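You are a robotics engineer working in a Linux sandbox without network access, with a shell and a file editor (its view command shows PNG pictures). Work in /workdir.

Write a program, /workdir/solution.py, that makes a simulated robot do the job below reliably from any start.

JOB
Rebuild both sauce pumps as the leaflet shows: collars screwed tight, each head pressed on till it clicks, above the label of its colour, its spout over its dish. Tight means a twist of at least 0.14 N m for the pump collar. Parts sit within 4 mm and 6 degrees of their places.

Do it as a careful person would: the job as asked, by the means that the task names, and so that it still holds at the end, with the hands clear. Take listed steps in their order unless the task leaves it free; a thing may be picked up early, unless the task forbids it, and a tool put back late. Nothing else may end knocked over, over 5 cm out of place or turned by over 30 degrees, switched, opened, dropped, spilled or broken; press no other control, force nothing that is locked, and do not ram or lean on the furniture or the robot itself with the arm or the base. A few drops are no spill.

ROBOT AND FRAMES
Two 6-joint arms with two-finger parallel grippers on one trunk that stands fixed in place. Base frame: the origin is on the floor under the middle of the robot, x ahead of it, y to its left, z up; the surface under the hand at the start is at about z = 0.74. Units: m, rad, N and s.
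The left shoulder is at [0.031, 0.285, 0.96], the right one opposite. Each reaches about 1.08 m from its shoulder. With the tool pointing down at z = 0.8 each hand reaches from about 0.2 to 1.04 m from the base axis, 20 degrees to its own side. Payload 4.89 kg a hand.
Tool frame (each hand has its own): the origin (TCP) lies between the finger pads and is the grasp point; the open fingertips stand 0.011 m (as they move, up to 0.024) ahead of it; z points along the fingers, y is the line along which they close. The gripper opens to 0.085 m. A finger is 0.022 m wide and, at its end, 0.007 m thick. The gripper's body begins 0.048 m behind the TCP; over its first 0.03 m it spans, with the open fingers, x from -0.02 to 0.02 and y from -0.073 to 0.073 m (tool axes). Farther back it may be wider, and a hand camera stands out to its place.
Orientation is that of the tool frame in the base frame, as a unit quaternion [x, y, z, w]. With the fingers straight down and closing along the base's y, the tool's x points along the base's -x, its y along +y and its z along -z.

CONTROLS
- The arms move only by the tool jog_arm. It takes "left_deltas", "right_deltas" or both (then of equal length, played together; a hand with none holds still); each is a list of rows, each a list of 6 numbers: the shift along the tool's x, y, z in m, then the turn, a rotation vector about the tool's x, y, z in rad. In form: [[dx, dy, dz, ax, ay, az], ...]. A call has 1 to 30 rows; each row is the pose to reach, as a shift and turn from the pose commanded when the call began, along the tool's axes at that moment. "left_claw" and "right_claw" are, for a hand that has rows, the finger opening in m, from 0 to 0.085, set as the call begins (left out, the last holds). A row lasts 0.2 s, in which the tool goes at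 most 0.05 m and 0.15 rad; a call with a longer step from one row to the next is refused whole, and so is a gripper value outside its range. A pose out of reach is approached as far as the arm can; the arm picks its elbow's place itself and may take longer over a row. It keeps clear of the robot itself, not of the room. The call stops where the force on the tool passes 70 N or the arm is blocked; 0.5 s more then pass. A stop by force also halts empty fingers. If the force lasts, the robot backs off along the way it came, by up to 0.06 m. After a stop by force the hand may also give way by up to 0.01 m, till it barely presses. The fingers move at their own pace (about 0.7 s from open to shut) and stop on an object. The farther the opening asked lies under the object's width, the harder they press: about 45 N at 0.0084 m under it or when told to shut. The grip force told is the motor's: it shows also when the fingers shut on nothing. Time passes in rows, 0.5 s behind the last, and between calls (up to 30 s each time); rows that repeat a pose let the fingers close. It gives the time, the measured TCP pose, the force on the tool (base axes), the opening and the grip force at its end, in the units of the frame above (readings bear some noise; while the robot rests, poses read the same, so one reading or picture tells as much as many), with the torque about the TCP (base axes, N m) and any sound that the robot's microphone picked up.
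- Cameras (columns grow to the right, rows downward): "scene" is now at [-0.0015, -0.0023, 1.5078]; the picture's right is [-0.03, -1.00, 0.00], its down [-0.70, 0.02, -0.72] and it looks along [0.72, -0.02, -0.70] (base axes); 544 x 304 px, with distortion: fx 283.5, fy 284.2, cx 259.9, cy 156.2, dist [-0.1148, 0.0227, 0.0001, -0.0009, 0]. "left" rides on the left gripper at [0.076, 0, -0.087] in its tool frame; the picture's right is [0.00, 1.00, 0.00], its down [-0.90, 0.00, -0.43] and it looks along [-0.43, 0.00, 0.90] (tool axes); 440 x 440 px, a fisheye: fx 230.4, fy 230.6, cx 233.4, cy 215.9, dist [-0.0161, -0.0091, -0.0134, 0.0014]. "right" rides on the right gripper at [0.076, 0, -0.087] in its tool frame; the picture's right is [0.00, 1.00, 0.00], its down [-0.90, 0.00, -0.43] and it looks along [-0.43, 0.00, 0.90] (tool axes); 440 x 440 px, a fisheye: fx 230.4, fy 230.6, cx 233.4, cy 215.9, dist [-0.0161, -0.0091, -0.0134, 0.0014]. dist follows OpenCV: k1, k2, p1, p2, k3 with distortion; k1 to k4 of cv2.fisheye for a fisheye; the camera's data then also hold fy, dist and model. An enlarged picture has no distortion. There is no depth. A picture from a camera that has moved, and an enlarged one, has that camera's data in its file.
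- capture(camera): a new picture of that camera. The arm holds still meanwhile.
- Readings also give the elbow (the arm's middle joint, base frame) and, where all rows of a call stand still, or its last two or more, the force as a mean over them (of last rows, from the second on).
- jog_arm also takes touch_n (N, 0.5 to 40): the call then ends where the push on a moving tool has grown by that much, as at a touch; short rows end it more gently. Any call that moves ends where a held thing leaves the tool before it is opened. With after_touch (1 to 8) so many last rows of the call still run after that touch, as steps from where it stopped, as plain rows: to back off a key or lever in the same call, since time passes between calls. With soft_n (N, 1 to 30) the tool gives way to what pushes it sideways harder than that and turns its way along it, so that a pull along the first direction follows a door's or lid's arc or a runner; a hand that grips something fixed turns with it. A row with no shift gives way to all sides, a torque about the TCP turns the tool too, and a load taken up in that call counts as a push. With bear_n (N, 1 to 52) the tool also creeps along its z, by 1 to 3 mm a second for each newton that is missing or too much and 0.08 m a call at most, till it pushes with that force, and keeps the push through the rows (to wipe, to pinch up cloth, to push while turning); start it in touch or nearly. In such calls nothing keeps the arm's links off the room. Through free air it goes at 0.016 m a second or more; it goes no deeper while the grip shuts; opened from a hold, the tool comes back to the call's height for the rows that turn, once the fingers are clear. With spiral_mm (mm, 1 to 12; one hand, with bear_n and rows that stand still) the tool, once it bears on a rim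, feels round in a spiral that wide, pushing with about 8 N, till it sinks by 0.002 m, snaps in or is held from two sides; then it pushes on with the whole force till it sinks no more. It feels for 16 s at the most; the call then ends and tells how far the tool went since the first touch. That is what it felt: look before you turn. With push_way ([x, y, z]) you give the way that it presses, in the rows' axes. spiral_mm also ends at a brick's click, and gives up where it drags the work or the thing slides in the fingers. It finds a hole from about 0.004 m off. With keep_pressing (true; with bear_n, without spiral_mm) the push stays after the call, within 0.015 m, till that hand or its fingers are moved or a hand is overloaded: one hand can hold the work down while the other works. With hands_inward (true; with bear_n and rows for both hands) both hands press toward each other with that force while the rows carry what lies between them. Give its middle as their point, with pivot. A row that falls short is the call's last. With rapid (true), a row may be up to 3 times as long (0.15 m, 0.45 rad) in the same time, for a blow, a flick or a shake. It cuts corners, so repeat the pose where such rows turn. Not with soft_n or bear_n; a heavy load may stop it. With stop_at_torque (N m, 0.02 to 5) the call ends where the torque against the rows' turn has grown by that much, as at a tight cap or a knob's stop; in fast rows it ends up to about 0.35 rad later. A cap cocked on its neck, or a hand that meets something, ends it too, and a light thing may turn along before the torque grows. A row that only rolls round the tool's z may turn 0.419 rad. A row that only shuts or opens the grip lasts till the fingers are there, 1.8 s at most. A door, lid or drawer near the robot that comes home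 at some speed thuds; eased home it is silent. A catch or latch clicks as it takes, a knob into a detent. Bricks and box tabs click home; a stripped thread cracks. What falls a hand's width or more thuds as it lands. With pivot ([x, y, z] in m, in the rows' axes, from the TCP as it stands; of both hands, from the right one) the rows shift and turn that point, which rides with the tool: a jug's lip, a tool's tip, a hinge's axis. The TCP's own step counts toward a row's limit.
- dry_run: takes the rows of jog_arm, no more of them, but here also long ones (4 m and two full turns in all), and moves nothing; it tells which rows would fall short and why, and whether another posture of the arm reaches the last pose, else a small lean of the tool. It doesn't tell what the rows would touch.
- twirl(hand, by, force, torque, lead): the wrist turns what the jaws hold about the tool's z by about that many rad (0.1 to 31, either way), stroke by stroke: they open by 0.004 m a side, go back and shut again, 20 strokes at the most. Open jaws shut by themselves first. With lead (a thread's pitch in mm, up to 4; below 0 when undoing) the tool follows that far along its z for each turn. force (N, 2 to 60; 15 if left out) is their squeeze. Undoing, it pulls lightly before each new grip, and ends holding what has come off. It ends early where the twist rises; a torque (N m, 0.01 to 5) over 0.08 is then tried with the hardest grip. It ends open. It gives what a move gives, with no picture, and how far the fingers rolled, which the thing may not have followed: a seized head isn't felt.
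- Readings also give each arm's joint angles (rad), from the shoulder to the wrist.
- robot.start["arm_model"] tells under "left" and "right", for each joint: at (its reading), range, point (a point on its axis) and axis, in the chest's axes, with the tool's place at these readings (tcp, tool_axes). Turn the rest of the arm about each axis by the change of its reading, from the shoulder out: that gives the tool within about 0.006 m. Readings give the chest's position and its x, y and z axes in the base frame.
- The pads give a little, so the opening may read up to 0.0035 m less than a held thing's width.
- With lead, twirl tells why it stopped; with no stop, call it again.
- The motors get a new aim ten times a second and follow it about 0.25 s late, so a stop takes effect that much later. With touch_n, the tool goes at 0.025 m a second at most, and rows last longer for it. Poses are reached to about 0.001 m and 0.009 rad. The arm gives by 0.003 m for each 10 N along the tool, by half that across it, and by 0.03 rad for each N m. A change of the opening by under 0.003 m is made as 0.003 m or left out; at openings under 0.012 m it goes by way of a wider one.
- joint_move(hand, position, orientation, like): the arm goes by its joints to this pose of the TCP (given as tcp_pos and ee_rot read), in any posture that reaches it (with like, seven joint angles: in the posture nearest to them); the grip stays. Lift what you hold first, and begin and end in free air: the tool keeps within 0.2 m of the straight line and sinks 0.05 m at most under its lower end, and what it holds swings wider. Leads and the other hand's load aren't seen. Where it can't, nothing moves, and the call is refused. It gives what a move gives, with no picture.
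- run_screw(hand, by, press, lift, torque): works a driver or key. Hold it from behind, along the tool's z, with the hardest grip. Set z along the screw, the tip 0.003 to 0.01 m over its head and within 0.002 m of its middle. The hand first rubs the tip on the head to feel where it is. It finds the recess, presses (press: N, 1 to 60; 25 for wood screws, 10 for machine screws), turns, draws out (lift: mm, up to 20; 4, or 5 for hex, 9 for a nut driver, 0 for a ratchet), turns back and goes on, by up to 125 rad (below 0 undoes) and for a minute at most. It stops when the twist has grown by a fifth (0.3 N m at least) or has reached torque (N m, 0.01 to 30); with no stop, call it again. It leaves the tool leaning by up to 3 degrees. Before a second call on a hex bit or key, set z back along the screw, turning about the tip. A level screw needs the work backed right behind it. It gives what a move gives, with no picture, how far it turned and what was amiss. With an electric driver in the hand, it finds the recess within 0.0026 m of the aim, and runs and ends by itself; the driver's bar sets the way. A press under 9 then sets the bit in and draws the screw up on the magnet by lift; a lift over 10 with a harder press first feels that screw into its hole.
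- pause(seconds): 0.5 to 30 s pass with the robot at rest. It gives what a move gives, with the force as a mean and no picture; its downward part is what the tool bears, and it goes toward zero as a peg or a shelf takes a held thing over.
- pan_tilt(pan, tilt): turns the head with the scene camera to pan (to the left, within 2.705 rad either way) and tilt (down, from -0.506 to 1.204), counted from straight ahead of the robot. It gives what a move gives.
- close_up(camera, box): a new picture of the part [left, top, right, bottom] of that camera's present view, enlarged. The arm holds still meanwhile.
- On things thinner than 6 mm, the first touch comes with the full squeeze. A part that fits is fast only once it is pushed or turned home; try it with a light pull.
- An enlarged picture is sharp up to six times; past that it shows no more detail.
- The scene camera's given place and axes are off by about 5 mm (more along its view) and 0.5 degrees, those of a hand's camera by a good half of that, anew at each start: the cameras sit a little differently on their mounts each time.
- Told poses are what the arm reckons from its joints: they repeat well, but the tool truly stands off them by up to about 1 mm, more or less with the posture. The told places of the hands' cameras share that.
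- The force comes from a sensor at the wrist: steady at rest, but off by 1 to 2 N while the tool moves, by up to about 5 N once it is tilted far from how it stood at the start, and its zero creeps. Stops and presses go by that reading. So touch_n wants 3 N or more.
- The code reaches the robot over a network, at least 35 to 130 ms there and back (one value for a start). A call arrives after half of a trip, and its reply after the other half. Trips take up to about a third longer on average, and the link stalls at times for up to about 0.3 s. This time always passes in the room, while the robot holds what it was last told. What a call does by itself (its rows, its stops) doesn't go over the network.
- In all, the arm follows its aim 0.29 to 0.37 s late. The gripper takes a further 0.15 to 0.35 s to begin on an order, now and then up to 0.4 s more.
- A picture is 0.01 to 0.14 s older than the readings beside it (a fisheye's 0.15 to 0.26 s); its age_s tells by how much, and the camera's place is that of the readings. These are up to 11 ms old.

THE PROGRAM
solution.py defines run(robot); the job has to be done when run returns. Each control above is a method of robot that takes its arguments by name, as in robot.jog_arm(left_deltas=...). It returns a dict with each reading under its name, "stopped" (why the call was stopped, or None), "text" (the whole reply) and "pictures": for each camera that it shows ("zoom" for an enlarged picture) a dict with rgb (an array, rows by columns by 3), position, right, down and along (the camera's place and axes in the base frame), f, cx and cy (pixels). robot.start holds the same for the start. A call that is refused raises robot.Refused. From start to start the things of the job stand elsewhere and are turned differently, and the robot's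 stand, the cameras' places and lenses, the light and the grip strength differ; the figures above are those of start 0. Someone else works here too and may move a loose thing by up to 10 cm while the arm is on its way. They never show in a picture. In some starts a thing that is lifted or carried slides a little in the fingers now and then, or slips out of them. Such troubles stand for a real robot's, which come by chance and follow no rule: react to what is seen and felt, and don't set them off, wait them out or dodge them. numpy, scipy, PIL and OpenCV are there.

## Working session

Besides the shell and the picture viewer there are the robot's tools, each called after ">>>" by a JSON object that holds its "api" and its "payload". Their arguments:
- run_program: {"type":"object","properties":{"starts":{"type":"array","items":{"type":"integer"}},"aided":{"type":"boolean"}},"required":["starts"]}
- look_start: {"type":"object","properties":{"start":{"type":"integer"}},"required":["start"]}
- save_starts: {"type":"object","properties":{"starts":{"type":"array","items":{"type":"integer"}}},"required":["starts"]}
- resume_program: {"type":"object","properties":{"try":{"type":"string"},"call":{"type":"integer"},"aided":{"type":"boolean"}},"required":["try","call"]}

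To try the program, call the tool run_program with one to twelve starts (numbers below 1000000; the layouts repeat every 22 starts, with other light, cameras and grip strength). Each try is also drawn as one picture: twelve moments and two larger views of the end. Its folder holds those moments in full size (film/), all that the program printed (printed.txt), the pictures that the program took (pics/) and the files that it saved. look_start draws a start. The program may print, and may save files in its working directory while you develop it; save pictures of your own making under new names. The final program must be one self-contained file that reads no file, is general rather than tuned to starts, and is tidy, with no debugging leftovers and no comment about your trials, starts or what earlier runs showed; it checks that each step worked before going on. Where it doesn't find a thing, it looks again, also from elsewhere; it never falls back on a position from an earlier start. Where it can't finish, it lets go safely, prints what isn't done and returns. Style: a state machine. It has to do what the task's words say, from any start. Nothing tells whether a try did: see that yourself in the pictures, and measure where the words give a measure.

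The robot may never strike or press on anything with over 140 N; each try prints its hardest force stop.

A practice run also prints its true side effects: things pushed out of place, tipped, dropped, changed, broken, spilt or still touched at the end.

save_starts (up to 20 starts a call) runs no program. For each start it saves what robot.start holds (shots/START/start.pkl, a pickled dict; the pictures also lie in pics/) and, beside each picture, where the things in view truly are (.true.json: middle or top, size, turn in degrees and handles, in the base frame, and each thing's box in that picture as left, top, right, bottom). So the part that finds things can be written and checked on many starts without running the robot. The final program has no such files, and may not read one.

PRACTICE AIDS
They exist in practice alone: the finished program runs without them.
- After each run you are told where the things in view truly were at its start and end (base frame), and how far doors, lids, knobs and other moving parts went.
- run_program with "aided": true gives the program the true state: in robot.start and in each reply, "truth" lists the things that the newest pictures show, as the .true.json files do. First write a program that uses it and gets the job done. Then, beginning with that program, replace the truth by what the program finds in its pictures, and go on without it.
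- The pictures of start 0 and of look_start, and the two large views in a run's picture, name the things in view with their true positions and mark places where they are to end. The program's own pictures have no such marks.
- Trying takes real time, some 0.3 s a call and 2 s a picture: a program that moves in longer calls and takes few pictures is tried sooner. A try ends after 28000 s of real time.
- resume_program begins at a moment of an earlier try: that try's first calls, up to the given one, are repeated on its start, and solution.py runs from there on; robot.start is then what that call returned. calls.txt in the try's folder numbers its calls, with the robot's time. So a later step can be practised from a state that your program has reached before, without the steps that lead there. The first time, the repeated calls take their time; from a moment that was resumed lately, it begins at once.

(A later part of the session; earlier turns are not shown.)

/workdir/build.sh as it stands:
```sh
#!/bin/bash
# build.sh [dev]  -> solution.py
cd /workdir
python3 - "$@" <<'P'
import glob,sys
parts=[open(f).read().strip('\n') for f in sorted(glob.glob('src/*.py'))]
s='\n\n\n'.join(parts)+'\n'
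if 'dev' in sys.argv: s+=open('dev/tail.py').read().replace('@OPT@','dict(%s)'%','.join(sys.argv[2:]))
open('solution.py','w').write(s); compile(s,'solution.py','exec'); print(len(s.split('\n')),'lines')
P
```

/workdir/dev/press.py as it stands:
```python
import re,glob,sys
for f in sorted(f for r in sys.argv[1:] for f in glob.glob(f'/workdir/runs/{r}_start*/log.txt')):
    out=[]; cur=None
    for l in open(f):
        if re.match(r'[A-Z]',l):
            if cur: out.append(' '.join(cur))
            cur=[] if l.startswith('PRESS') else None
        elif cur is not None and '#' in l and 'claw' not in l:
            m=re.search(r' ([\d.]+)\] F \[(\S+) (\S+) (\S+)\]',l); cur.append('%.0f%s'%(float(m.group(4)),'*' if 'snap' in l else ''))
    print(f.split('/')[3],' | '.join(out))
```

```bash
cd /workdir && cat src/i_job.py
```

```text
# ---------------------------------------------------------------------------------------------
# The job
# ---------------------------------------------------------------------------------------------

State = enum.Enum("State", "CALIBRATE SURVEY CHOOSE READ_LABELS MAKE_ROOM APPROACH GRIP SLIDE CARRY AIM INSERT "
                           "RELEASE INSPECT TIGHTEN TURN PRESS THUMB RECOVER FINISH DONE")

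GOOD_MATCH = 0.225
HOVER = 0.012
PINCH = 10 * MM
COLLAR_TORQUE = 0.22
THREAD_PITCH_MM = 3.0
PRESS_FORCES = (20.0, 32.0, 42.0, 50.0, 56.0)
ARM_GIVE = 0.5 * MM
MOST_TROUBLES = 14
MOST_MOVES = 14
NUDGES = np.array([(1.5, 0), (-3, 0), (4.5, 0), (-6, 0), (3, 1.5), (0, -3)]) * MM
TWISTS = (0.1, -0.2, 0.3, -0.4, 0.5, -0.6)
MOUTHS = {"stand": (0.0, 0.13), "lid": (10.8 * MM, 0.085), "barrel": (122 * MM, 0.04), "piston": (89.3 * MM, 0.05)}
LABEL = oblong((-36, 36), (-11, 11), 0, 8)[:, :3]


class Job:
    """The state machine. Each state is a method that does one step and names the next state."""

    def __init__(self, robot):
        self.robot = robot
        self.hands = {name: Hand(robot, name) for name in HANDS}
        self.world = World()
        self.planner = Planner(self.world, {name: hand.arm for name, hand in self.hands.items()})
        self.plan, self.taken, self.fastening, self.sights = None, None, None, []
        self.calibrated, self.labels_read, self.slipped = False, False, False
        self.rounds, self.troubles, self.moves, self.tries = 0, 0, 0, Counter()

    def run(self):
        state = State.CALIBRATE
        while state is not State.DONE:
            try:
                state = getattr(self, state.name.lower())()
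            except (Trouble, self.robot.Refused) as trouble:
                self.setback(trouble)
                state = State.DONE if state is State.FINISH or self.troubles > 2 * MOST_TROUBLES else State.RECOVER
        missing = [str(seat) for seat in self.world.seats if not seat.done]
        print("Not done: " + ", ".join(missing) if missing else "Both pumps are rebuilt.")

    # Helpers

    def setback(self, reason):
        """Note a step that has to be done again, with another grasp."""
        print(f"Setback: {reason}.")
        self.troubles += 1
        if self.plan:
            self.planner.failures[self.plan.hand, self.taken or self.plan.grasp] += 1
        return State.CHOOSE

    @property
    def hand(self):
        return self.hands[self.plan.hand]

    def again(self, state, limit, reason):
        """Repeat a state, unless that has been done too often for the present plan."""
        self.tries[state] += 1
        if self.tries[state] > limit:
            raise Trouble(reason)
        return state

    def cloud(self):
        return self.world.cloud(*[self.plan.thing] if self.taken else [])

    def route(self, hand, goal):
        way = hand.name, hand.tool, goal, hand.body(), self.cloud()
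        carrying = self.taken and hand is self.hand and distance(hand.tool, goal) > 0.1
        corners = carrying and self.planner.low_route(*way) or self.planner.route(*way)
        if corners is None:
            raise Trouble(f"the {hand.name} hand has no free way")
        hand.move(*corners)

    def park(self, hand):
        if not hand.is_at(park_pose(hand)):
            self.route(hand, park_pose(hand))

    def travel(self, hand, goal):
        for other in self.hands.values():
            if other is not hand:
                self.park(other)
        self.route(hand, goal)

    def sweep(self, stop):
        """Bring both hands to one of the survey's stops and tell the points that they look at."""
        stops = {hand: survey_stops(hand, self.rounds)[stop] for hand in self.hands.values()}
        stopped = jog({hand: hand.path([tool], 0.07, 0.25) for hand, (_, tool) in stops.items()}, rapid=True)["stopped"]
        if stopped:
            raise Trouble(f"the arms were stopped: {stopped}")
        return [(hand, target) for hand, (target, _) in stops.items()]

    def look_from(self, eye, target, points, hands):
        """A picture from a given place, by the first of the hands that gets there."""
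        for hand in hands:
            tool = self.planner.viewpoint(hand, eye, target)
            if tool is not None:
                self.travel(hand, tool)
                return hand.look(points)
        return None

    def look_round(self, stand):
        """Views from above of what may lie on, beside or behind the stand."""
        views = []
        for dx, dy in ((0.15, 0.1), (0.15, -0.1), (-0.05, -0.15), (-0.05, 0.15)):
            target = np.array([*stand.centre()[:2] + (dx, dy), TABLE])
            hands = sorted(self.hands.values(), key=lambda hand: length(hand.arm.base - target))
            area = place(pose(target), circle(170, 0, 8)[:, :3])
            aim = target - (dx / 2, dy / 2, 0)
            views.append(self.look_from(target + 0.4 * UP, aim, area, hands)
                         or self.look_from(target + 0.3 * UP, aim, area, hands))
        return [view for view in views if view]

    def find_again(self, thing, rise=0.0, fallen=False, elsewhere=()):
        """Fit a thing from where the hand is. One that has fallen, does not show well or has its spout to be
        checked is looked at from other places too."""
        hand, skin, others = self.hand, thing.skin(), self.world.others(thing)
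        play, rise = 4 * MM, max(rise / 2, 1.5 * MM)

        def best_fit(views, play, rise):
            guesses = [Thing(thing.kind, at, None) for at in (thing.pose, *elsewhere)]
            fits = [locate(guess, views, others, play, rise, fallen) for guess in guesses]
            return max(fits, key=lambda fit: fit.score)

        near = skin[length(skin - hand.tool[:3, 3]) < 0.16]
        views = [hand.look(near if len(near) else skin)]
        fit = best_fit(views, play, rise)
        towards = unit((hand.arm.base - thing.centre()) * (1, 1, 0))
        on_rod = "head" in thing.kind.name and thing.pose[2, 3] > TABLE + RIM
        for bearing in (0.8, -0.8):
            if fit.match < GOOD_MATCH or (fallen or on_rod) and len(views) < 2:
                eye = thing.centre() + place(turn_z(bearing), towards) * 0.08 + UP * (0.2 + thing.kind.radius)
                view = self.look_from(eye, thing.centre(), skin, [hand])
                if view:
                    views.append(view)
                    fit = best_fit(views, 1.5 * play, 2 * rise)
                    if fit.match < GOOD_MATCH:
                        fit = best_fit([view], 1.5 * play, 2 * rise)
        if fit.match < GOOD_MATCH:
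            self.world.doubt(thing)
            raise Trouble(f"the {thing.kind.name} is not where it was")
        return fit.pose

    def take_grasp(self, grasp):
        self.plan = self.plan._replace(grasp=grasp)
        self.hand.load = self.plan.thing.shape.solids.moved(inverse(grasp.tool))

    def held_pose(self):
        return self.hand.tool @ inverse(self.plan.grasp.tool)

    def held_point(self):
        return (self.held_pose() @ self.plan.grasp.pivot)[:3, 3]

    def grips(self):
        return self.hand.squeeze > 6.0 and abs(self.hand.width - self.plan.grasp.width) < 5 * MM

    def is_threaded(self):
        """Whether the part in the hand is down on its rod, where it may cling to the pump."""
        seat, held = self.plan.seat, self.held_pose()
        return (seat and seat.fastens() and length((held - self.plan.goal)[:2, 3]) < 0.01
                and held[2, 3] < min(seat.height + 0.02, seat.entry - 4 * MM))

    def check_grip(self):
        if not self.grips():
            raise Trouble(f"the {self.plan.thing.kind.name} is not in the fingers")

    def let_go(self):
        reply = self.hand.set_opening(self.plan.grasp.opening)
        self.hand.load, self.taken = NOTHING, None
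        return reply

    def hover(self):
        """The tool pose that holds the part just above its goal."""
        plan = self.plan
        entry = plan.seat.entry if plan.seat else plan.goal[2, 3] + 0.01
        return at_height(plan.goal, entry + HOVER) @ plan.grasp.tool

    def guide(self):
        """The thing that shows the way into the seat, the pose of its mouth, and how much of it to look at."""
        seat = self.plan.seat
        thing = seat.guide.part if seat.guide else self.world.stand
        height, span = MOUTHS[thing.kind.name]
        return thing, thing.pose @ (lift(height) if seat.guide else seat.offset), span

    def sight_pose(self):
        """A pose near the hover from which the camera sees much of the guide, past the part in the hand."""
        hand, (thing, mouth, span) = self.hand, self.guide()
        points = place(thing.pose, thing.shape.edges[:, :3])
        points = points[length(points - mouth[:3, 3]) < span] + MM * UP
        fixed = solids_of(self.world.others(self.plan.thing), mouth[:3, 3], span).grown(-MM)
        hover, cloud, options = self.hover(), self.cloud(), []
        for x, y, z in itertools.product((-0.06, -0.03, 0, 0.03, 0.06), (-0.06, -0.03, 0, 0.03, 0.06), (0.01, 0.04)):
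            tool = pose((x, y, z)) @ hover
            camera = tool @ hand.mount
            shown = ~(fixed + (hand.fingers() + hand.load).moved(tool).grown(2 * MM)).hide(camera[:3, 3], points)
            shown &= unit(local(camera, points))[:, 2] > 0.75
            used = sum(length(view.eye - camera[:3, 3]) < 0.035 for view in self.sights)
            options.append((2 * length((x, y, z)) + used - shown.mean(), tool, points[shown]))
        for _, tool, shown in sorted(options, key=lambda option: option[0]):
            if len(shown) and self.planner.is_clear(hand.name, [tool], hand.body(), cloud, 8 * MM):
                return tool, shown
        raise Trouble(f"there is no view of the {thing.kind.name}")

    def measure_grasp(self, view):
        """Fit the part in the fingers, as last known or else slid and swung between them; False if it does not show."""
        hand, grasp, kind = self.hand, copy.copy(self.plan.grasp), self.plan.thing.kind
        pivot = hand.tool @ lift(fingertips(grasp.width) - 8 * MM)
        spin = 0.008 if kind.period == ROUND or kind.name == "lid" else 0.04
        taken, best = hand.tool @ inverse(self.taken.tool), None
        for guess, play, swing, gain, least in ((self.held_pose(), 0.7 * MM, 0.004, 0.0, GOOD_MATCH),
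                                                (taken, 2.5 * MM, 0.05, 0.08, GOOD_MATCH),
                                                (taken, 6 * MM, 0.2, 0.2, GOOD_MATCH),
                                                (lift(-15 * MM) @ taken, 4 * MM, 0.1, 0.2, 1.8 * GOOD_MATCH)):
            fit = fit_kind(kind, guess, [view], (play, 0.3 * MM, play, 0.006, swing, spin), pivot, NOTHING,
                           max(3 * MM, 2.5 * play))
            if fit.match >= max(least, best.match + gain if best else 0.0):
                best = fit
        if best:
            grasp.tool = inverse(best.pose) @ hand.tool
            self.take_grasp(grasp)
        return best is not None

    def measure_guide(self):
        """Fit the guide to the sights taken and set the goal over its mouth; False if it does not show."""
        thing, mouth, span = self.guide()
        around = solids_of(self.world.others(thing, self.plan.thing), mouth[:3, 3], span)
        sway = 0.03 if thing.kind.name == "piston" else 0.003
        spin = 0.0 if thing.kind.period == ROUND else 0.03
        guess = turned_about(mouth[:3, 3], between(thing.pose[:3, 2], UP)) @ thing.pose
        guess = at_height(guess, self.plan.seat.guide.height if self.plan.seat.guide else TABLE)
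        fit = Fit(thing.shape, guess, self.sights, (2.5 * MM, 2.5 * MM, 0.7 * MM, sway, sway, spin), mouth, around)
        if fit.match < GOOD_MATCH:
            return False
        if thing is self.world.stand:
            self.world.move_stand(fit.pose)
        thing.pose = fit.pose
        plan, mouth = self.plan, self.guide()[1]
        keyed = thing if plan.thing.kind.name == "barrel" else self.world.stand
        period = plan.thing.kind.period
        twist = wrap(heading(keyed.pose) - heading(plan.goal), period) if period else 0.0
        self.plan = plan._replace(goal=pose((*mouth[:2, 3], plan.seat.height)) @ turn_z(heading(plan.goal) + twist))
        return True

    def push_home(self, lowest, over):
        """Push straight down over a point, harder by stages, until the head clicks or is down to a level.

        Tells whether it clicked, and how high it stands under a light push.
        """
        hand = self.hand
        rest, down = hand.force[2], -hand.tool[2, :3] * (0.67, 0.67, 1.0)

        def push(force):
            back = pose((over - self.held_point()) * (1, 1, 0))
            goal = back @ hand.tool @ pose(down * ARM_GIVE * (force + rest - hand.force[2]))
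            return "snap" in jog({hand: hand.path([goal], 2 * MM)})["text"]

        for force in PRESS_FORCES:
            clicked = push(force)
            if clicked or self.held_pose()[2, 3] < lowest:
                break
        push(PRESS_FORCES[0])
        height = self.held_pose()[2, 3]
        push(1.0)
        return clicked, height

    # States

    def calibrate(self):
        """Find each camera's true place on its hand from the edges of the open fingers."""
        views = {hand: [] for hand in self.hands.values()}
        for stop in (1, 0):
            for hand, _ in self.sweep(stop):
                if hand.width < WIDE_OPEN - MM:
                    hand.set_opening(WIDE_OPEN)
                for side in (1, -1):
                    pad = place(hand.tool, PAD_EDGES[:, :3] * (1, side, 1))
                    views[hand].append(View(hand.picture(pad, 0.015), hand.mount))
        self.rounds += 1
        shifts = 3 * MM, 3 * MM, 4 * MM
        for hand in views:
            guesses = [pose(hand.mount[:3, 2] * depth) for depth in np.arange(-14, 15, 7) * MM]
            rough = max((Fit(OPEN_PADS, guess, views[hand], (*shifts, 0.005, 0.005, 0.005), guess @ hand.mount,
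                             reach=10 * MM) for guess in guesses), key=lambda fit: fit.match)
            fine = Fit(OPEN_PADS, rough.pose, views[hand], (*shifts, 0.015, 0.015, 0.015), reach=1.5 * MM)
            if fine.match < 2 * GOOD_MATCH:
                raise Trouble(f"the {hand.name} camera does not show its fingers well")
            hand.mount = inverse(fine.pose) @ hand.mount
        self.calibrated, self.rounds = True, 0
        return State.SURVEY

    def survey(self):
        """Look over the whole table: find all that is not in its seat, and see that the dishes are still in theirs."""
        world = self.world
        for hand in self.hands.values() if world.things else ():
            self.park(hand)
        views = [hand.look(target[None], 0.185) for stop in range(8) for hand, target in self.sweep(stop)]
        self.rounds += 1
        views += self.look_round(world.stand) if world.fallen else []
        search = Search(views, (0.5, -0.78), (1.3, 0.78))
        world.top = search.table_top()
< truncated lines 304-364 >
...     hand.feel(stroke.start, stroke.end)
                hand.move(backed(hand.tool))
                return State.SURVEY
        world.doubt(*parts)
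        world.fallen.update(seat.kind for seat in waiting)
        raise Trouble(f"there is no way to fit the {waiting[0]}")

    def read_labels(self):
        """Look at the stand's front and give the red head to the pump with the red label."""
        stand = self.world.stand
        labels = {side: place(stand.pose @ pose(np.array([56 * side, -31, 75]) * MM) @ turn_x(QUARTER), LABEL)
                  for side in (1, -1)}
        hands = sorted(self.hands.values(), key=lambda hand: length(hand.arm.base - stand.centre()))
        for eye in place(stand.pose, [(x, y, 0.34) for y in (-0.16, -0.12, -0.09) for x in (0, 0.06, -0.06)]):
            view = self.look_from(eye, stand.centre(), stand.skin(), hands)
            if view:
                fit = locate(stand, [view], self.world.things, 4 * MM)
                if fit.match < GOOD_MATCH:
                    raise Trouble("the stand is not where it was")
                self.world.move_stand(fit.pose)
                redness = {side: np.median(view.sample(view.image, points[None])[0] @ (1, -1, 0))
                           for side, points in labels.items()}
                if abs(redness[1] - redness[-1]) > 0.3:
                    for seat in (seat for seat in self.world.seats if seat.step == HEAD_STEP):
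                        seat.kind = KINDS["red head" if redness[seat.side] > redness[-seat.side] else "cream head"]
                    self.labels_read = True
                    return State.CHOOSE
        raise Trouble("the labels cannot be read")

    def approach(self):
        """Stop short of the thing and measure its place from there."""
        plan, hand = self.plan, self.hand
        if hand.width > plan.grasp.opening + 3 * MM:
            hand.set_opening(plan.grasp.opening)
        self.travel(hand, backed(plan.thing.pose @ plan.grasp.tool))
        if hand.width < plan.grasp.opening - 2 * MM:
            hand.set_opening(plan.grasp.opening)
        fallen = plan.thing.kind in self.world.fallen and plan.thing in self.world.loose()
        found = self.find_again(plan.thing, fallen=fallen)
        if plan.thing is self.world.stand:
            self.world.move_stand(found)
        plan.thing.pose = found
        if self.planner.picker(plan.thing).cost(plan.hand, plan.grasp) == math.inf:
            return State.CHOOSE
        if distance(hand.tool, backed(found @ plan.grasp.tool)) > 0.015:
            self.route(hand, backed(found @ plan.grasp.tool))
        return State.GRIP

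    def spout_error(self):
        return wrap(heading(self.world.stand.pose) - heading(self.plan.thing.pose))

    def grip(self):
        """Feel down to the thing and close the fingers on it, no further than a firm grip needs."""
        plan, hand = self.plan, self.hand
        tool = plan.thing.pose @ plan.grasp.tool
        if hand.feel(backed(tool), tool) and length(hand.tool[:3, 3] - tool[:3, 3]) > 2 * MM:
            hand.move(backed(hand.tool, 0.03))
            return self.again(State.APPROACH, 1, f"the fingers meet something near the {plan.thing.kind.name}")
        if plan.seat and plan.seat.part and plan.thing.kind.name == "collar":
            return State.TIGHTEN
        hand.set_opening(max(0.0, plan.grasp.width - PINCH))
        self.check_grip()
        if plan.thing is self.world.stand:
            return State.SLIDE
        if plan.seat and plan.seat.part:
            return State.TURN
        self.taken = plan.grasp
        self.take_grasp(plan.grasp)
        hand.move(self.planner.lift_off(hand.name, hand.tool, hand.body(), self.cloud()))
        return State.CARRY

    def slide(self):
        """Pull the stand along the table, and on by as much as the arm gives."""
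        hand, stand = self.hand, self.world.stand
        start, shift = hand.tool, (self.plan.goal[:3, 3] - stand.pose[:3, 3]) * (1, 1, 0)
        jog({hand: hand.path([pose(shift + 5 * MM * unit(shift)) @ start], 0.008)})
        self.world.move_stand(hand.tool @ inverse(start) @ stand.pose)
        self.let_go()
        hand.move(backed(hand.tool))
        return State.SURVEY

    def carry(self):
        """Bring the part near its goal, and look at the seat and the part before they come close."""
        self.check_grip()
        self.sights = []
        if self.plan.seat:
            self.sight()
            self.notice_slide()
        return State.AIM

    def sight(self):
        hand = self.hand
        for _ in range(3):
            tool, points = self.sight_pose()
            self.travel(hand, tool)
            self.check_grip()
            self.sights.append(hand.look(points))
            self.sights[-1].blockers += hand.load.moved(hand.tool)
            if self.measure_guide():
                return
        raise Trouble(f"the place for the {self.plan.seat} is not to be seen")

    def notice_slide(self):
        """Take note if the part has slid so far down in the fingers that it could strike its seat."""
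        grasp, held = self.plan.grasp, self.held_pose()
        self.measure_grasp(self.hand.look(place(held, self.plan.thing.shape.skin)))
        if self.held_pose()[2, 3] > held[2, 3] - HOVER / 2:
            self.take_grasp(grasp)

    def aim(self):
        """Hold the part over its goal and measure how it sits in the fingers."""
        hand, seat = self.hand, self.plan.seat
        self.travel(hand, self.hover())
        self.check_grip()
        points = place(self.held_pose(), self.plan.thing.shape.skin)
        view = hand.look(np.vstack([points, self.guide()[1][:3, 3]]) if seat else points)
        if not self.measure_grasp(view) and seat and (seat.fastens() or self.troubles < 3):
            raise Trouble(f"the {self.plan.thing.kind.name} sits askew in the fingers")
        if seat:
            view.blockers += hand.load.moved(hand.tool)
            self.sights = self.sights[:1] + [view]
            self.measure_guide()
        if hand.is_at(self.hover()):
            return State.INSERT
        return self.again(State.AIM, 4, "the part does not stay put in the fingers")

    def insert(self):
        """Lower the part until it rests. Give way to what pushes it aside; twist a flange that lands on the tabs."""
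        plan, hand = self.plan, self.hand
        seat, rest = plan.seat, plan.goal[2, 3]
        height = let_go_height(seat, plan.goal, plan.goal @ plan.grasp.tool, plan.grasp.width) if seat else rest
        depth = height - 4 * MM if height == rest else height
        corners = [self.hover(), at_height(plan.goal, depth) @ plan.grasp.tool]
        across = unit(hand.tool[:3, 1] * (1, 1, 0))
        before, nudges, twists = hand.force, iter(NUDGES @ np.array([np.cross(UP, across), across])), iter(TWISTS)
        for _ in range(len(NUDGES) + 1):
            hand.feel(*corners)
            self.check_grip()
            held, push = self.held_pose(), (hand.force - before) * (1, 1, 0)
            if held[2, 3] < height + (2.2 * MM if seat else 6 * MM):
                return State.PRESS if seat and seat.step == HEAD_STEP else State.RELEASE
            raised = lift(2 * MM) @ hand.tool
            if seat and seat.kind.name == "barrel" and held[2, 3] < height + TAB_HEIGHT + 0.01:
                raised = lift(max(0.0, height + TAB_HEIGHT - held[2, 3])) @ raised
                aside = turned_about(held[:3, 3], turn_z(next(twists, 0.0)))
            else:
                aside = pose(unit(push) * 0.7 * MM if length(push) > 1.0 else next(nudges, (0, 0, 0)))
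            corners = [raised, aside @ raised, aside @ lift(depth - held[2, 3]) @ hand.tool]
        if self.is_threaded():
            return State.PRESS if seat.step == HEAD_STEP else State.RELEASE
        hand.move(at_height(hand.tool, self.hover()[2, 3]))
        return self.again(State.CARRY, 2, f"the {plan.thing.kind.name} does not go down")

    def press(self):
        """Push the head down its rod with the fingers that hold it."""
        seat = self.plan.seat
        clicked, _ = self.push_home(seat.home + MM, self.held_point())
        seat.fastened = clicked or seat.fastened and not self.taken
        return State.RELEASE

    def thumb(self):
        """Push with the shut fingertips on top of a head that gave no click. It clicks now, or is found to be home."""
        seat, head = self.plan.seat, self.plan.thing
        top = place(head.pose, np.multiply(THUMB.point, MM))
        head.pose = pose((*top[:2], seat.height)) @ turn_z(heading(head.pose))
        self.plan = self.planner.fastening(seat, thumbs(head.kind))
        if self.plan is None:
            raise Trouble(f"there is no way to press on the {seat}")
        hand, tool, rod = self.hand, head.pose @ self.plan.grasp.tool, self.guide()[1][:3, 3]
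        hand.set_opening(0.0)
        self.travel(hand, backed(tool))
        if not hand.feel(tool, lift(-0.016) @ tool):
            raise Trouble(f"the {seat} is not under the fingertips")
        clicked, height = self.push_home(TABLE, rod)
        seat.fastened = clicked or height + THUMB_GAP < seat.home + 2 * MM
        head.pose = pose((*rod[:2], height + THUMB_GAP)) @ turn_z(heading(head.pose))
        hand.move(backed(hand.tool))
        hand.set_opening(WIDE_OPEN)
        return State.INSPECT

    def turn(self):
        """Set a head that is on its rod upright, with the spout over the dish."""
        head = self.plan.thing.pose
        turn = turn_z(self.spout_error()) @ between(head[:3, 2], UP)
        self.hand.move(turned_about(head[:3, 3], turn) @ self.hand.tool)
        return State.PRESS

    def tighten(self):
        """Screw the collar down until it takes the twist; back it off if it binds too early."""
        hand, seat = self.hand, self.plan.seat
        if seat.fastened:
            hand.read(self.robot.twirl(hand=hand.name, by=-3.0, force=30.0, lead=-THREAD_PITCH_MM))
        seat.fastened = False
        for _ in range(3):
            if not seat.fastened:
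                reply = self.robot.twirl(hand=hand.name, by=18.0, force=15.0, torque=COLLAR_TORQUE,
                                         lead=THREAD_PITCH_MM)
                hand.read(reply)
                seat.fastened = "torque asked" in (reply["stopped"] or "")
        self.slipped = not seat.fastened
        if seat.fastened:
            seat.part.pose = at_height(seat.part.pose, seat.home)
        hand.move(backed(hand.tool))
        return State.INSPECT

    def release(self):
        plan, hand = self.plan, self.hand
        self.slipped = not self.grips()
        falls = plan.thing.kind.name in IN_BORE or self.slipped
        plan.thing.pose = at_height(self.held_pose(), plan.goal[2, 3]) if falls else self.held_pose()
        if plan.seat:
            plan.seat.part = plan.thing
        self.let_go()
        hand.move(backed(hand.tool))
        if is_upright(plan.goal):
            return State.INSPECT
        self.world.fallen.add(plan.thing.kind)
        return State.SURVEY

    def inspect(self):
        """See that the part has stayed where it was put, and whether it is home."""
        part, seat = self.plan.thing, self.plan.seat
        if seat is None:
            part.pose = self.find_again(part)
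            return State.CHOOSE
        seat.part = None
        if part.kind.name in IN_BORE:
            if not self.shows_in_bore(seat):
                self.world.fallen.add(part.kind)
                raise Trouble(f"the {seat} is not in the barrel")
            seat.done = True
        else:
            try:
                landings = self.world.landings(seat) if self.slipped else ()
                part.pose = self.find_again(part, seat.height - seat.home, self.slipped, landings)
            except Trouble:
                self.world.fallen.add(part.kind)
                raise
            if not self.world.sits_in(part, seat):
                return self.setback(f"the {seat} sits askew")
            seat.done = (part.pose[2, 3] < seat.home + 4.5 * MM and lean(part.pose) < 0.09
                         and (seat.fastened or not seat.fastens())
                         and (seat.step != HEAD_STEP or abs(self.spout_error()) < 0.052 and lean(part.pose) < 0.068))
        seat.part = part
        if seat.step == HEAD_STEP and not seat.fastened:
            return self.again(State.THUMB, 2, f"the {seat} does not click")
        if seat.done:
            self.troubles, self.moves = 0, 0
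        return State.CHOOSE if seat.done or part is not self.fastening else self.setback(f"the {seat} is not home")

    def shows_in_bore(self, seat):
        """Look down the barrel. Its floor is black; the ball lights up the middle, and the spring hides the rest."""
        mouth = seat.guide.part.pose @ lift(MOUTHS["barrel"][0])
        hands = sorted(self.hands.values(), key=lambda hand: hand is not self.hand)
        view = self.look_from(mouth[:3, 3] + 0.13 * UP, mouth[:3, 3], mouth[None, :3, 3], hands)
        if view is None:
            raise Trouble("there is no view down the barrel")
        floor = pose((*mouth[:2, 3], TABLE + 45 * MM))
        middle, ring = (np.median(view.sample(view.image, place(floor, circle(radius, 0, 32)[None, :, :3])))
                        for radius in (4, 11))
        return (middle - ring > 0.35) == (seat.kind.name == "ball")

    def recover(self):
        """Empty the hand safely, then look at everything anew or give up."""
        if self.plan:
            plan, hand = self.plan, self.hand
            hand.read(self.robot.pause(seconds=1.0))
            if self.taken and self.grips() and not self.is_threaded():
                self.tries[State.RECOVER] += 1
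                if self.tries[State.RECOVER] <= 2:
                    self.tries = Counter({State.RECOVER: self.tries[State.RECOVER]})
                    held = Picker([plan.grasp], lambda name, _: 0.0 if name == plan.hand else math.inf)
                    elsewhere = self.planner.to_table(plan.thing, held) if self.tries[State.RECOVER] > 1 else None
                    self.plan = elsewhere or plan._replace(goal=plan.thing.pose, seat=None)
                    return State.CARRY
                hand.feel(lift(TABLE - hand.body().moved(hand.tool).bottom()) @ hand.tool, force=4.0)
            if self.taken:
                self.world.fallen.add(plan.thing.kind)
                if plan.seat and length((self.held_pose() - plan.goal)[:2, 3]) < 0.01:
                    return State.RELEASE
            self.let_go()
            self.plan = None
            if hand.body().moved(hand.tool).gap(self.cloud(), 0.02) < 0.02:
                hand.move(backed(hand.tool))
        if self.troubles > MOST_TROUBLES:
            return State.FINISH
        return State.SURVEY if self.calibrated else State.CALIBRATE

    def finish(self):
        for hand in self.hands.values():
            self.park(hand)
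        return State.DONE


def run(robot):
    Job(robot).run()
```

```bash
cd /workdir && for s in 107 108 120 20; do echo "== $s"; cat runs/043_start$s/printed.txt | head -20; done; python3 dev/press.py 043 2>&1 | tail -40; grep -n -i "trouble\|setback" runs/043_start20/log.txt | head
```

```text
== 107
Both pumps are rebuilt.

sim 857 s, real 1016 s, 369 calls, 133 pics
== 108
Both pumps are rebuilt.
stand is not where it was.
sim 915 s, real 1054 s, 414 calls, 154 pics
== 120
Both pumps are rebuilt.
SLIP piston
sim 1054 s, real 1148 s, 483 calls, 178 pics
== 20
Both pumps are rebuilt.
collar is not in fingers.
sim 908 s, real 1040 s, 415 calls, 152 pics
043_start107 16 28 34* 23 3 | 10 26 31* 22 6
043_start108 14 25* 23 5 | 10 23 29* 23 8
043_start120 14 20* 22 4 | 13 27 32* 24 6
043_start20 17 32 34* 24 9 | 10 24 30* 22 7
715:  !! TROUBLE Trouble('the collar is not in the fingers')
716:  ?? SETBACK the collar is not in the fingers.
```

```bash
cd /workdir && sed -n 680,760p runs/043_start20/log.txt | cut -c1-220
```

```text
      #275 500s jog_a r n17  [947.9 -299.8 879.0] F [0.3 -0.6 0.3] T [0.10 0.06 -0.02] w24.1/0  
    fit411 piston [276] m0.65 n126 d [1.7 -0.1 -1.2] [-0.4 -0.3 0.0] at [948.9 -299.5 0.5] err[-1.1 1.5 0.0] yaw 0.0/158.0 tilt 0.1/0
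GRIP 500s (real 487) 
      #277 504s jog_a r n13 {'touch_n': 6.0} [949.3 -299.9 827.0] F [0.6 -0.6 0.9] T [0.09 0.08 0.00] w24.1/0  
      #278 506s jog_a r n1 {'right_claw': 0.002} [949.3 -299.9 827.1] F [0.5 -0.7 0.8] T [0.07 0.06 -0.01] w11.9/34  
      #279 507s jog_a r n3  [949.3 -299.6 861.4] F [0.9 -0.1 0.4] T [0.02 0.13 -0.01] w11.9/35  
CARRY 507s (real 491) 
      #280 513s jog_a r n21  [787.8 -165.3 991.7] F [1.5 -0.6 -0.1] T [0.09 0.23 -0.02] w11.9/34  
    fit412 barrel [281] m0.43 n88 d [-0.1 -0.1 0.1] [0.0 -0.0 0.4] at [760.3 -163.3 21.1] err[-0.7 0.7 0.1] yaw -5.4/175.0 tilt 0.0/0
    fit413 piston [282] m0.63 n102 d [0.5 -0.0 0.5] [-0.1 -0.0 0.0] at [787.4 -165.2 164.7] err[-1.7 0.7 0.2] yaw 9.9/168.0 tilt 0.2/0
    fit414 piston [282] m0.62 n102 d [0.5 -0.0 0.5] [-0.1 -0.1 -0.0] at [787.4 -165.2 164.8] err[-1.8 0.7 0.3] yaw 9.9/168.0 tilt 0.2/0
    fit415 piston [282] m0.62 n102 d [0.5 -0.0 0.5] [-0.1 -0.1 -0.0] at [787.4 -165.2 164.8] err[-1.8 0.7 0.2] yaw 9.9/168.0 tilt 0.2/0
    fit416 piston [282] m0.28 n106 d [1.9 0.0 -1.0] [-0.1 -4.0 -0.0] at [791.7 -164.4 151.4] err[-0.4 1.0 -13.2] yaw 9.9/168.0 tilt 4.1/0
AIM 513s (real 498) 
      #283 515s jog_a r n3  [761.2 -162.8 981.4] F [1.2 0.4 -0.2] T [-0.04 0.20 -0.01] w11.9/33  
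    fit417 piston [284] m0.63 n102 d [0.4 -0.0 0.5] [-0.1 -0.0 0.0] at [760.7 -162.5 154.4] err[-1.4 0.4 -0.1] yaw 9.9/168.0 tilt 0.2/0
    fit418 piston [284] m0.63 n102 d [0.3 -0.0 0.7] [-0.1 0.0 0.0] at [760.8 -162.5 154.2] err[-1.2 0.4 -0.3] yaw 9.9/168.0 tilt 0.1/0
    fit419 piston [284] m0.63 n102 d [0.3 -0.0 0.7] [-0.1 0.0 0.0] at [760.8 -162.5 154.2] err[-1.2 0.4 -0.3] yaw 9.9/168.0 tilt 0.1/0
    fit420 piston [284] m0.29 n104 d [2.4 0.1 -1.7] [-0.0 -4.1 -0.0] at [764.7 -161.8 141.8] err[-0.5 0.6 -12.9] yaw 9.9/168.0 tilt 4.2/0
    fit421 barrel [281, 284] m0.42 n145 d [0.0 0.0 0.1] [0.0 -0.0 0.1] at [760.3 -163.3 21.1] err[-0.7 0.7 0.1] yaw -5.3/175.0 tilt 0.0/0
INSERT 515s (real 500) 
      #285 519s jog_a r n14 {'touch_n': 6.0} [760.2 -163.6 922.3] F [1.1 0.2 1.1] T [-0.02 0.11 -0.02] w11.9/34 row 14 (right hand): F changed by as much as was asked; the commanded  
RELEASE 519s (real 504) 
      #286 521s jog_a r n1 {'right_claw': 0.024} [760.2 -163.6 922.3] F [0.9 0.3 0.9] T [-0.04 0.14 -0.01] w24.5/0  
      #287 522s jog_a r n4  [760.3 -163.6 972.3] F [0.4 -0.1 -0.9] T [0.00 0.08 -0.04] w24.5/0  
INSPECT 522s (real 507) 
    fit422 piston [288] m0.68 n59 d [-0.0 -0.1 -0.2] [-0.1 0.3 0.0] at [759.9 -163.6 95.2] err[-1.0 0.4 0.6] yaw 9.9/168.0 tilt 0.1/0
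CHOOSE 522s (real 507) 
APPROACH 522s (real 508) collar right pitch 0 at [626 -347 740] -> collar of the left pump [759 -164 878] cost 0.15
      #289 526s jog_a r n15  [625.9 -346.8 815.6] F [0.9 0.3 0.6] T [-0.06 0.12 -0.01] w24.5/0  
      #290 528s jog_a r n1 {'right_claw': 0.054000000000000006} [625.8 -346.8 815.7] F [0.6 0.0 0.5] T [-0.01 0.09 -0.01] w54.4/0  
    fit423 collar [291] m0.61 n176 d [-0.7 0.1 0.2] [0.2 0.1 0.0] at [625.2 -346.7 0.7] err[-0.8 0.3 1.2] yaw 0.0/65.0 tilt 0.2/0
GRIP 528s (real 512) 
      #292 532s jog_a r n13 {'touch_n': 6.0} [625.6 -346.7 766.3] F [0.2 0.5 0.4] T [-0.06 0.03 -0.02] w54.4/0  
      #293 533s jog_a r n1 {'right_claw': 0.032} [625.6 -346.7 766.3] F [0.4 0.2 0.3] T [-0.03 0.06 -0.01] w32.3/0  
  !! TROUBLE Trouble('the collar is not in the fingers')
  ?? SETBACK the collar is not in the fingers.
RECOVER 533s (real 514) collar right pitch 0 at [625 -347 741] -> collar of the left pump [759 -164 878] cost 0.15
      #294 535s pause r n0 {'seconds': 1.0} [625.6 -346.7 766.3] F [0.4 0.1 0.4] T [0.00 0.06 -0.02] w32.3/0  
      #295 536s jog_a r n1 {'right_claw': 0.054000000000000006} [625.6 -346.7 766.3] F [0.4 0.3 0.1] T [-0.03 0.07 -0.02] w54.4/0  
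      #296 537s jog_a r n4  [625.2 -347.1 816.8] F [0.8 -0.5 -0.7] T [0.07 0.11 -0.02] w54.4/0  
SURVEY 537s (real 517) 
  found: red head [679 -419 763] 0.57 FALSE | true: 
CHOOSE 555s (real 540) 
APPROACH 555s (real 541) collar right pitch 0 at [652 -271 739] -> collar of the left pump [759 -164 878] cost 0.13
      #322 564s jog_a l n12  [450.3 618.2 1119.9] F [0.1 0.1 -0.5] T [-0.04 0.02 0.04] w23.5/0  
      #323 569s jog_a r n18  [652.8 -271.9 814.6] F [1.5 0.5 0.2] T [-0.08 0.21 0.00] w54.4/0  
    fit424 collar [324] m0.57 n177 d [-0.0 -0.5 -0.2] [0.3 -0.2 -0.0] at [651.9 -271.9 -1.1] err[-0.1 1.0 -0.6] yaw -0.0/57.0 tilt 0.4/0
GRIP 569s (real 548) 
      #325 573s jog_a r n13 {'touch_n': 6.0} [652.0 -271.9 764.3] F [0.8 0.6 0.4] T [-0.08 0.13 -0.02] w54.4/0  
      #326 574s jog_a r n1 {'right_claw': 0.032} [652.0 -272.0 764.4] F [0.8 0.2 0.2] T [-0.03 0.11 -0.01] w42.2/34  
      #327 575s jog_a r n3  [651.7 -272.0 799.8] F [0.9 -0.1 -0.1] T [0.02 0.14 -0.01] w42.2/34  
CARRY 575s (real 552) 
      #328 583s jog_a r n21  [789.0 -162.4 971.0] F [0.0 -0.9 -0.2] T [0.13 0.00 0.00] w42.2/34  
    fit425 piston [329] m0.70 n60 d [0.1 0.3 -0.0] [0.0 0.3 0.0] at [760.0 -163.3 95.0] err[-0.8 0.7 0.5] yaw 9.9/168.0 tilt 0.3/0
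    fit426 collar [330] m0.52 n139 d [-0.2 0.1 -0.1] [-0.0 -0.0 0.0] at [789.0 -162.1 205.6] err[-0.0 0.9 -0.9] yaw 10.1/68.0 tilt 0.1/1
    fit427 collar [330] m0.55 n138 d [-0.2 0.1 -0.2] [-0.0 -1.0 -0.0] at [789.2 -162.0 205.6] err[0.1 1.0 -0.9] yaw 10.1/68.0 tilt 0.9/1
    fit428 collar [330] m0.54 n138 d [-0.2 0.1 -0.2] [-0.0 -1.1 -0.0] at [789.2 -162.0 205.7] err[0.1 1.0 -0.8] yaw 10.1/68.0 tilt 1.0/1
    fit429 collar [330] m0.27 n170 d [-1.2 0.2 5.0] [-0.1 0.2 0.0] at [789.9 -161.8 185.5] err[0.9 1.2 -21.0] yaw 10.1/68.0 tilt 0.3/1
AIM 583s (real 563) 
      #331 584s jog_a r n3  [759.9 -163.8 961.3] F [1.4 0.4 -0.5] T [-0.05 0.21 -0.02] w42.2/34  
    fit430 collar [332] m0.54 n139 d [-0.2 0.1 -0.1] [-0.0 -0.0 -0.0] at [760.1 -163.8 195.9] err[-0.9 1.2 -0.6] yaw 9.6/67.0 tilt 0.3/1
    fit431 collar [332] m0.57 n138 d [-0.2 0.1 -0.2] [-0.0 -1.1 -0.0] at [760.4 -163.7 196.0] err[-0.8 1.2 -0.5] yaw 9.6/67.0 tilt 1.4/1
    fit432 collar [332] m0.56 n138 d [-0.2 0.1 -0.1] [-0.0 -1.2 -0.0] at [760.4 -163.7 196.0] err[-0.8 1.2 -0.5] yaw 9.6/67.0 tilt 1.5/1
    fit433 collar [332] m0.24 n169 d [-1.1 0.0 3.7] [-0.0 2.3 0.0] at [760.1 -163.9 177.1] err[-0.6 1.2 -19.4] yaw 9.6/67.0 tilt 2.0/1
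    fit434 piston [329, 332] m0.63 n78 d [-0.0 0.0 0.0] [-0.1 0.2 0.0] at [760.0 -163.4 95.0] err[-0.8 0.7 0.5] yaw 9.9/168.0 tilt 0.3/0
INSERT 584s (real 564) 
      #333 589s jog_a r n14 {'touch_n': 6.0} [760.6 -163.1 902.3] F [0.9 -0.4 1.6] T [0.09 0.11 -0.01] w42.2/34 row 14 (right hand): F changed by as much as was asked; the commanded  
RELEASE 589s (real 570) 
      #334 590s jog_a r n1 {'right_claw': 0.054000000000000006} [760.5 -163.0 902.3] F [0.9 -0.5 0.7] T [0.08 0.15 -0.01] w54.1/0  
      #335 592s jog_a r n4  [760.9 -162.8 951.9] F [1.0 0.5 0.2] T [-0.08 0.15 -0.03] w54.1/0  
INSPECT 592s (real 573) 
    fit435 collar [336] m0.50 n134 d [-1.3 -0.3 1.8] [0.0 0.1 -0.0] at [759.4 -163.3 138.6] err[-1.6 0.7 1.1] yaw 10.1/68.0 tilt 0.3/0
CHOOSE 592s (real 574) 
APPROACH 592s (real 574) collar right pitch 0 at [759 -163 879] -> collar of the left pump [759 -163 879] cost 0.49
      #337 593s jog_a r n3  [759.5 -163.5 954.1] F [1.8 0.1 0.0] T [-0.01 0.26 -0.02] w54.1/0  
    fit436 collar [338] m0.48 n138 d [-0.1 -0.3 0.4] [0.0 -0.2 -0.0] at [759.3 -163.6 139.0] err[-1.7 0.4 1.5] yaw 10.1/68.0 tilt 0.1/0
GRIP 593s (real 575) 
      #339 597s jog_a r n13 {'touch_n': 6.0} [759.6 -163.6 904.8] F [0.7 0.1 0.5] T [-0.01 0.10 -0.02] w54.1/0  
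TIGHTEN 597s (real 577) 
      #340 671s twirl r n0 {'hand': 'right', 'by': 18.0, 'force': 15.0, 'torque': 0.22, 'lead': 3.0} [760.5 -164.0 898.1] F [0.7 -0.2 0.6] T [0.03 0.11 -0.01] w61.9/0 the twist at the wrist rose to the torque asked for [
```

```bash
cd /workdir && ./build.sh && awk 'length>120' solution.py | wc -l && cp solution.py bak/solution_v5.py && grep -n "open(\|pickle\|truth\|imwrite\|debug\|TODO" solution.py | head; head -40 solution.py; python3 -m pyflakes solution.py 2>&1 | head; md5sum solution.py
```

```text
2342 lines
0
1128:    def is_open(self, seat, part):
1284:        if not self.world.is_open(seat, part) or seat.fastens() and lean(part.pose) > 0.25:
"""Rebuild the two sauce pumps on their stand, in the order of the leaflet.

The hand cameras find the stand and the parts by fitting known shapes to the edges in their
pictures. A planner picks a hand, a grasp and a free way for each part. The state machine at the
end of the file carries out each step, checks it, and looks over the table anew after a setback.
"""

import copy
import enum
import functools
import itertools
import math
from collections import Counter
from typing import NamedTuple

import cv2
import numpy as np
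from scipy.ndimage import grey_closing, maximum_filter1d
from scipy.spatial import cKDTree
from scipy.spatial.transform import Rotation

MM = 0.001
UP = np.array([0.0, 0.0, 1.0])
HANDS = ("left", "right")


# ---------------------------------------------------------------------------------------------
# Rigid poses, as 4 x 4 matrices
# ---------------------------------------------------------------------------------------------

def pose(shift=(0, 0, 0), turn=(0, 0, 0)):
    out = np.eye(4)
    out[:3, :3] = cv2.Rodrigues(np.asarray(turn, float))[0]
    out[:3, 3] = shift
    return out


def frame(origin, x, y, z):
    out = np.eye(4)
    out[:3] = np.column_stack([x, y, z, origin])
python3.13: No module named pyflakes
db963a919829e0cbc2a71642bff0cc07  solution.py
```

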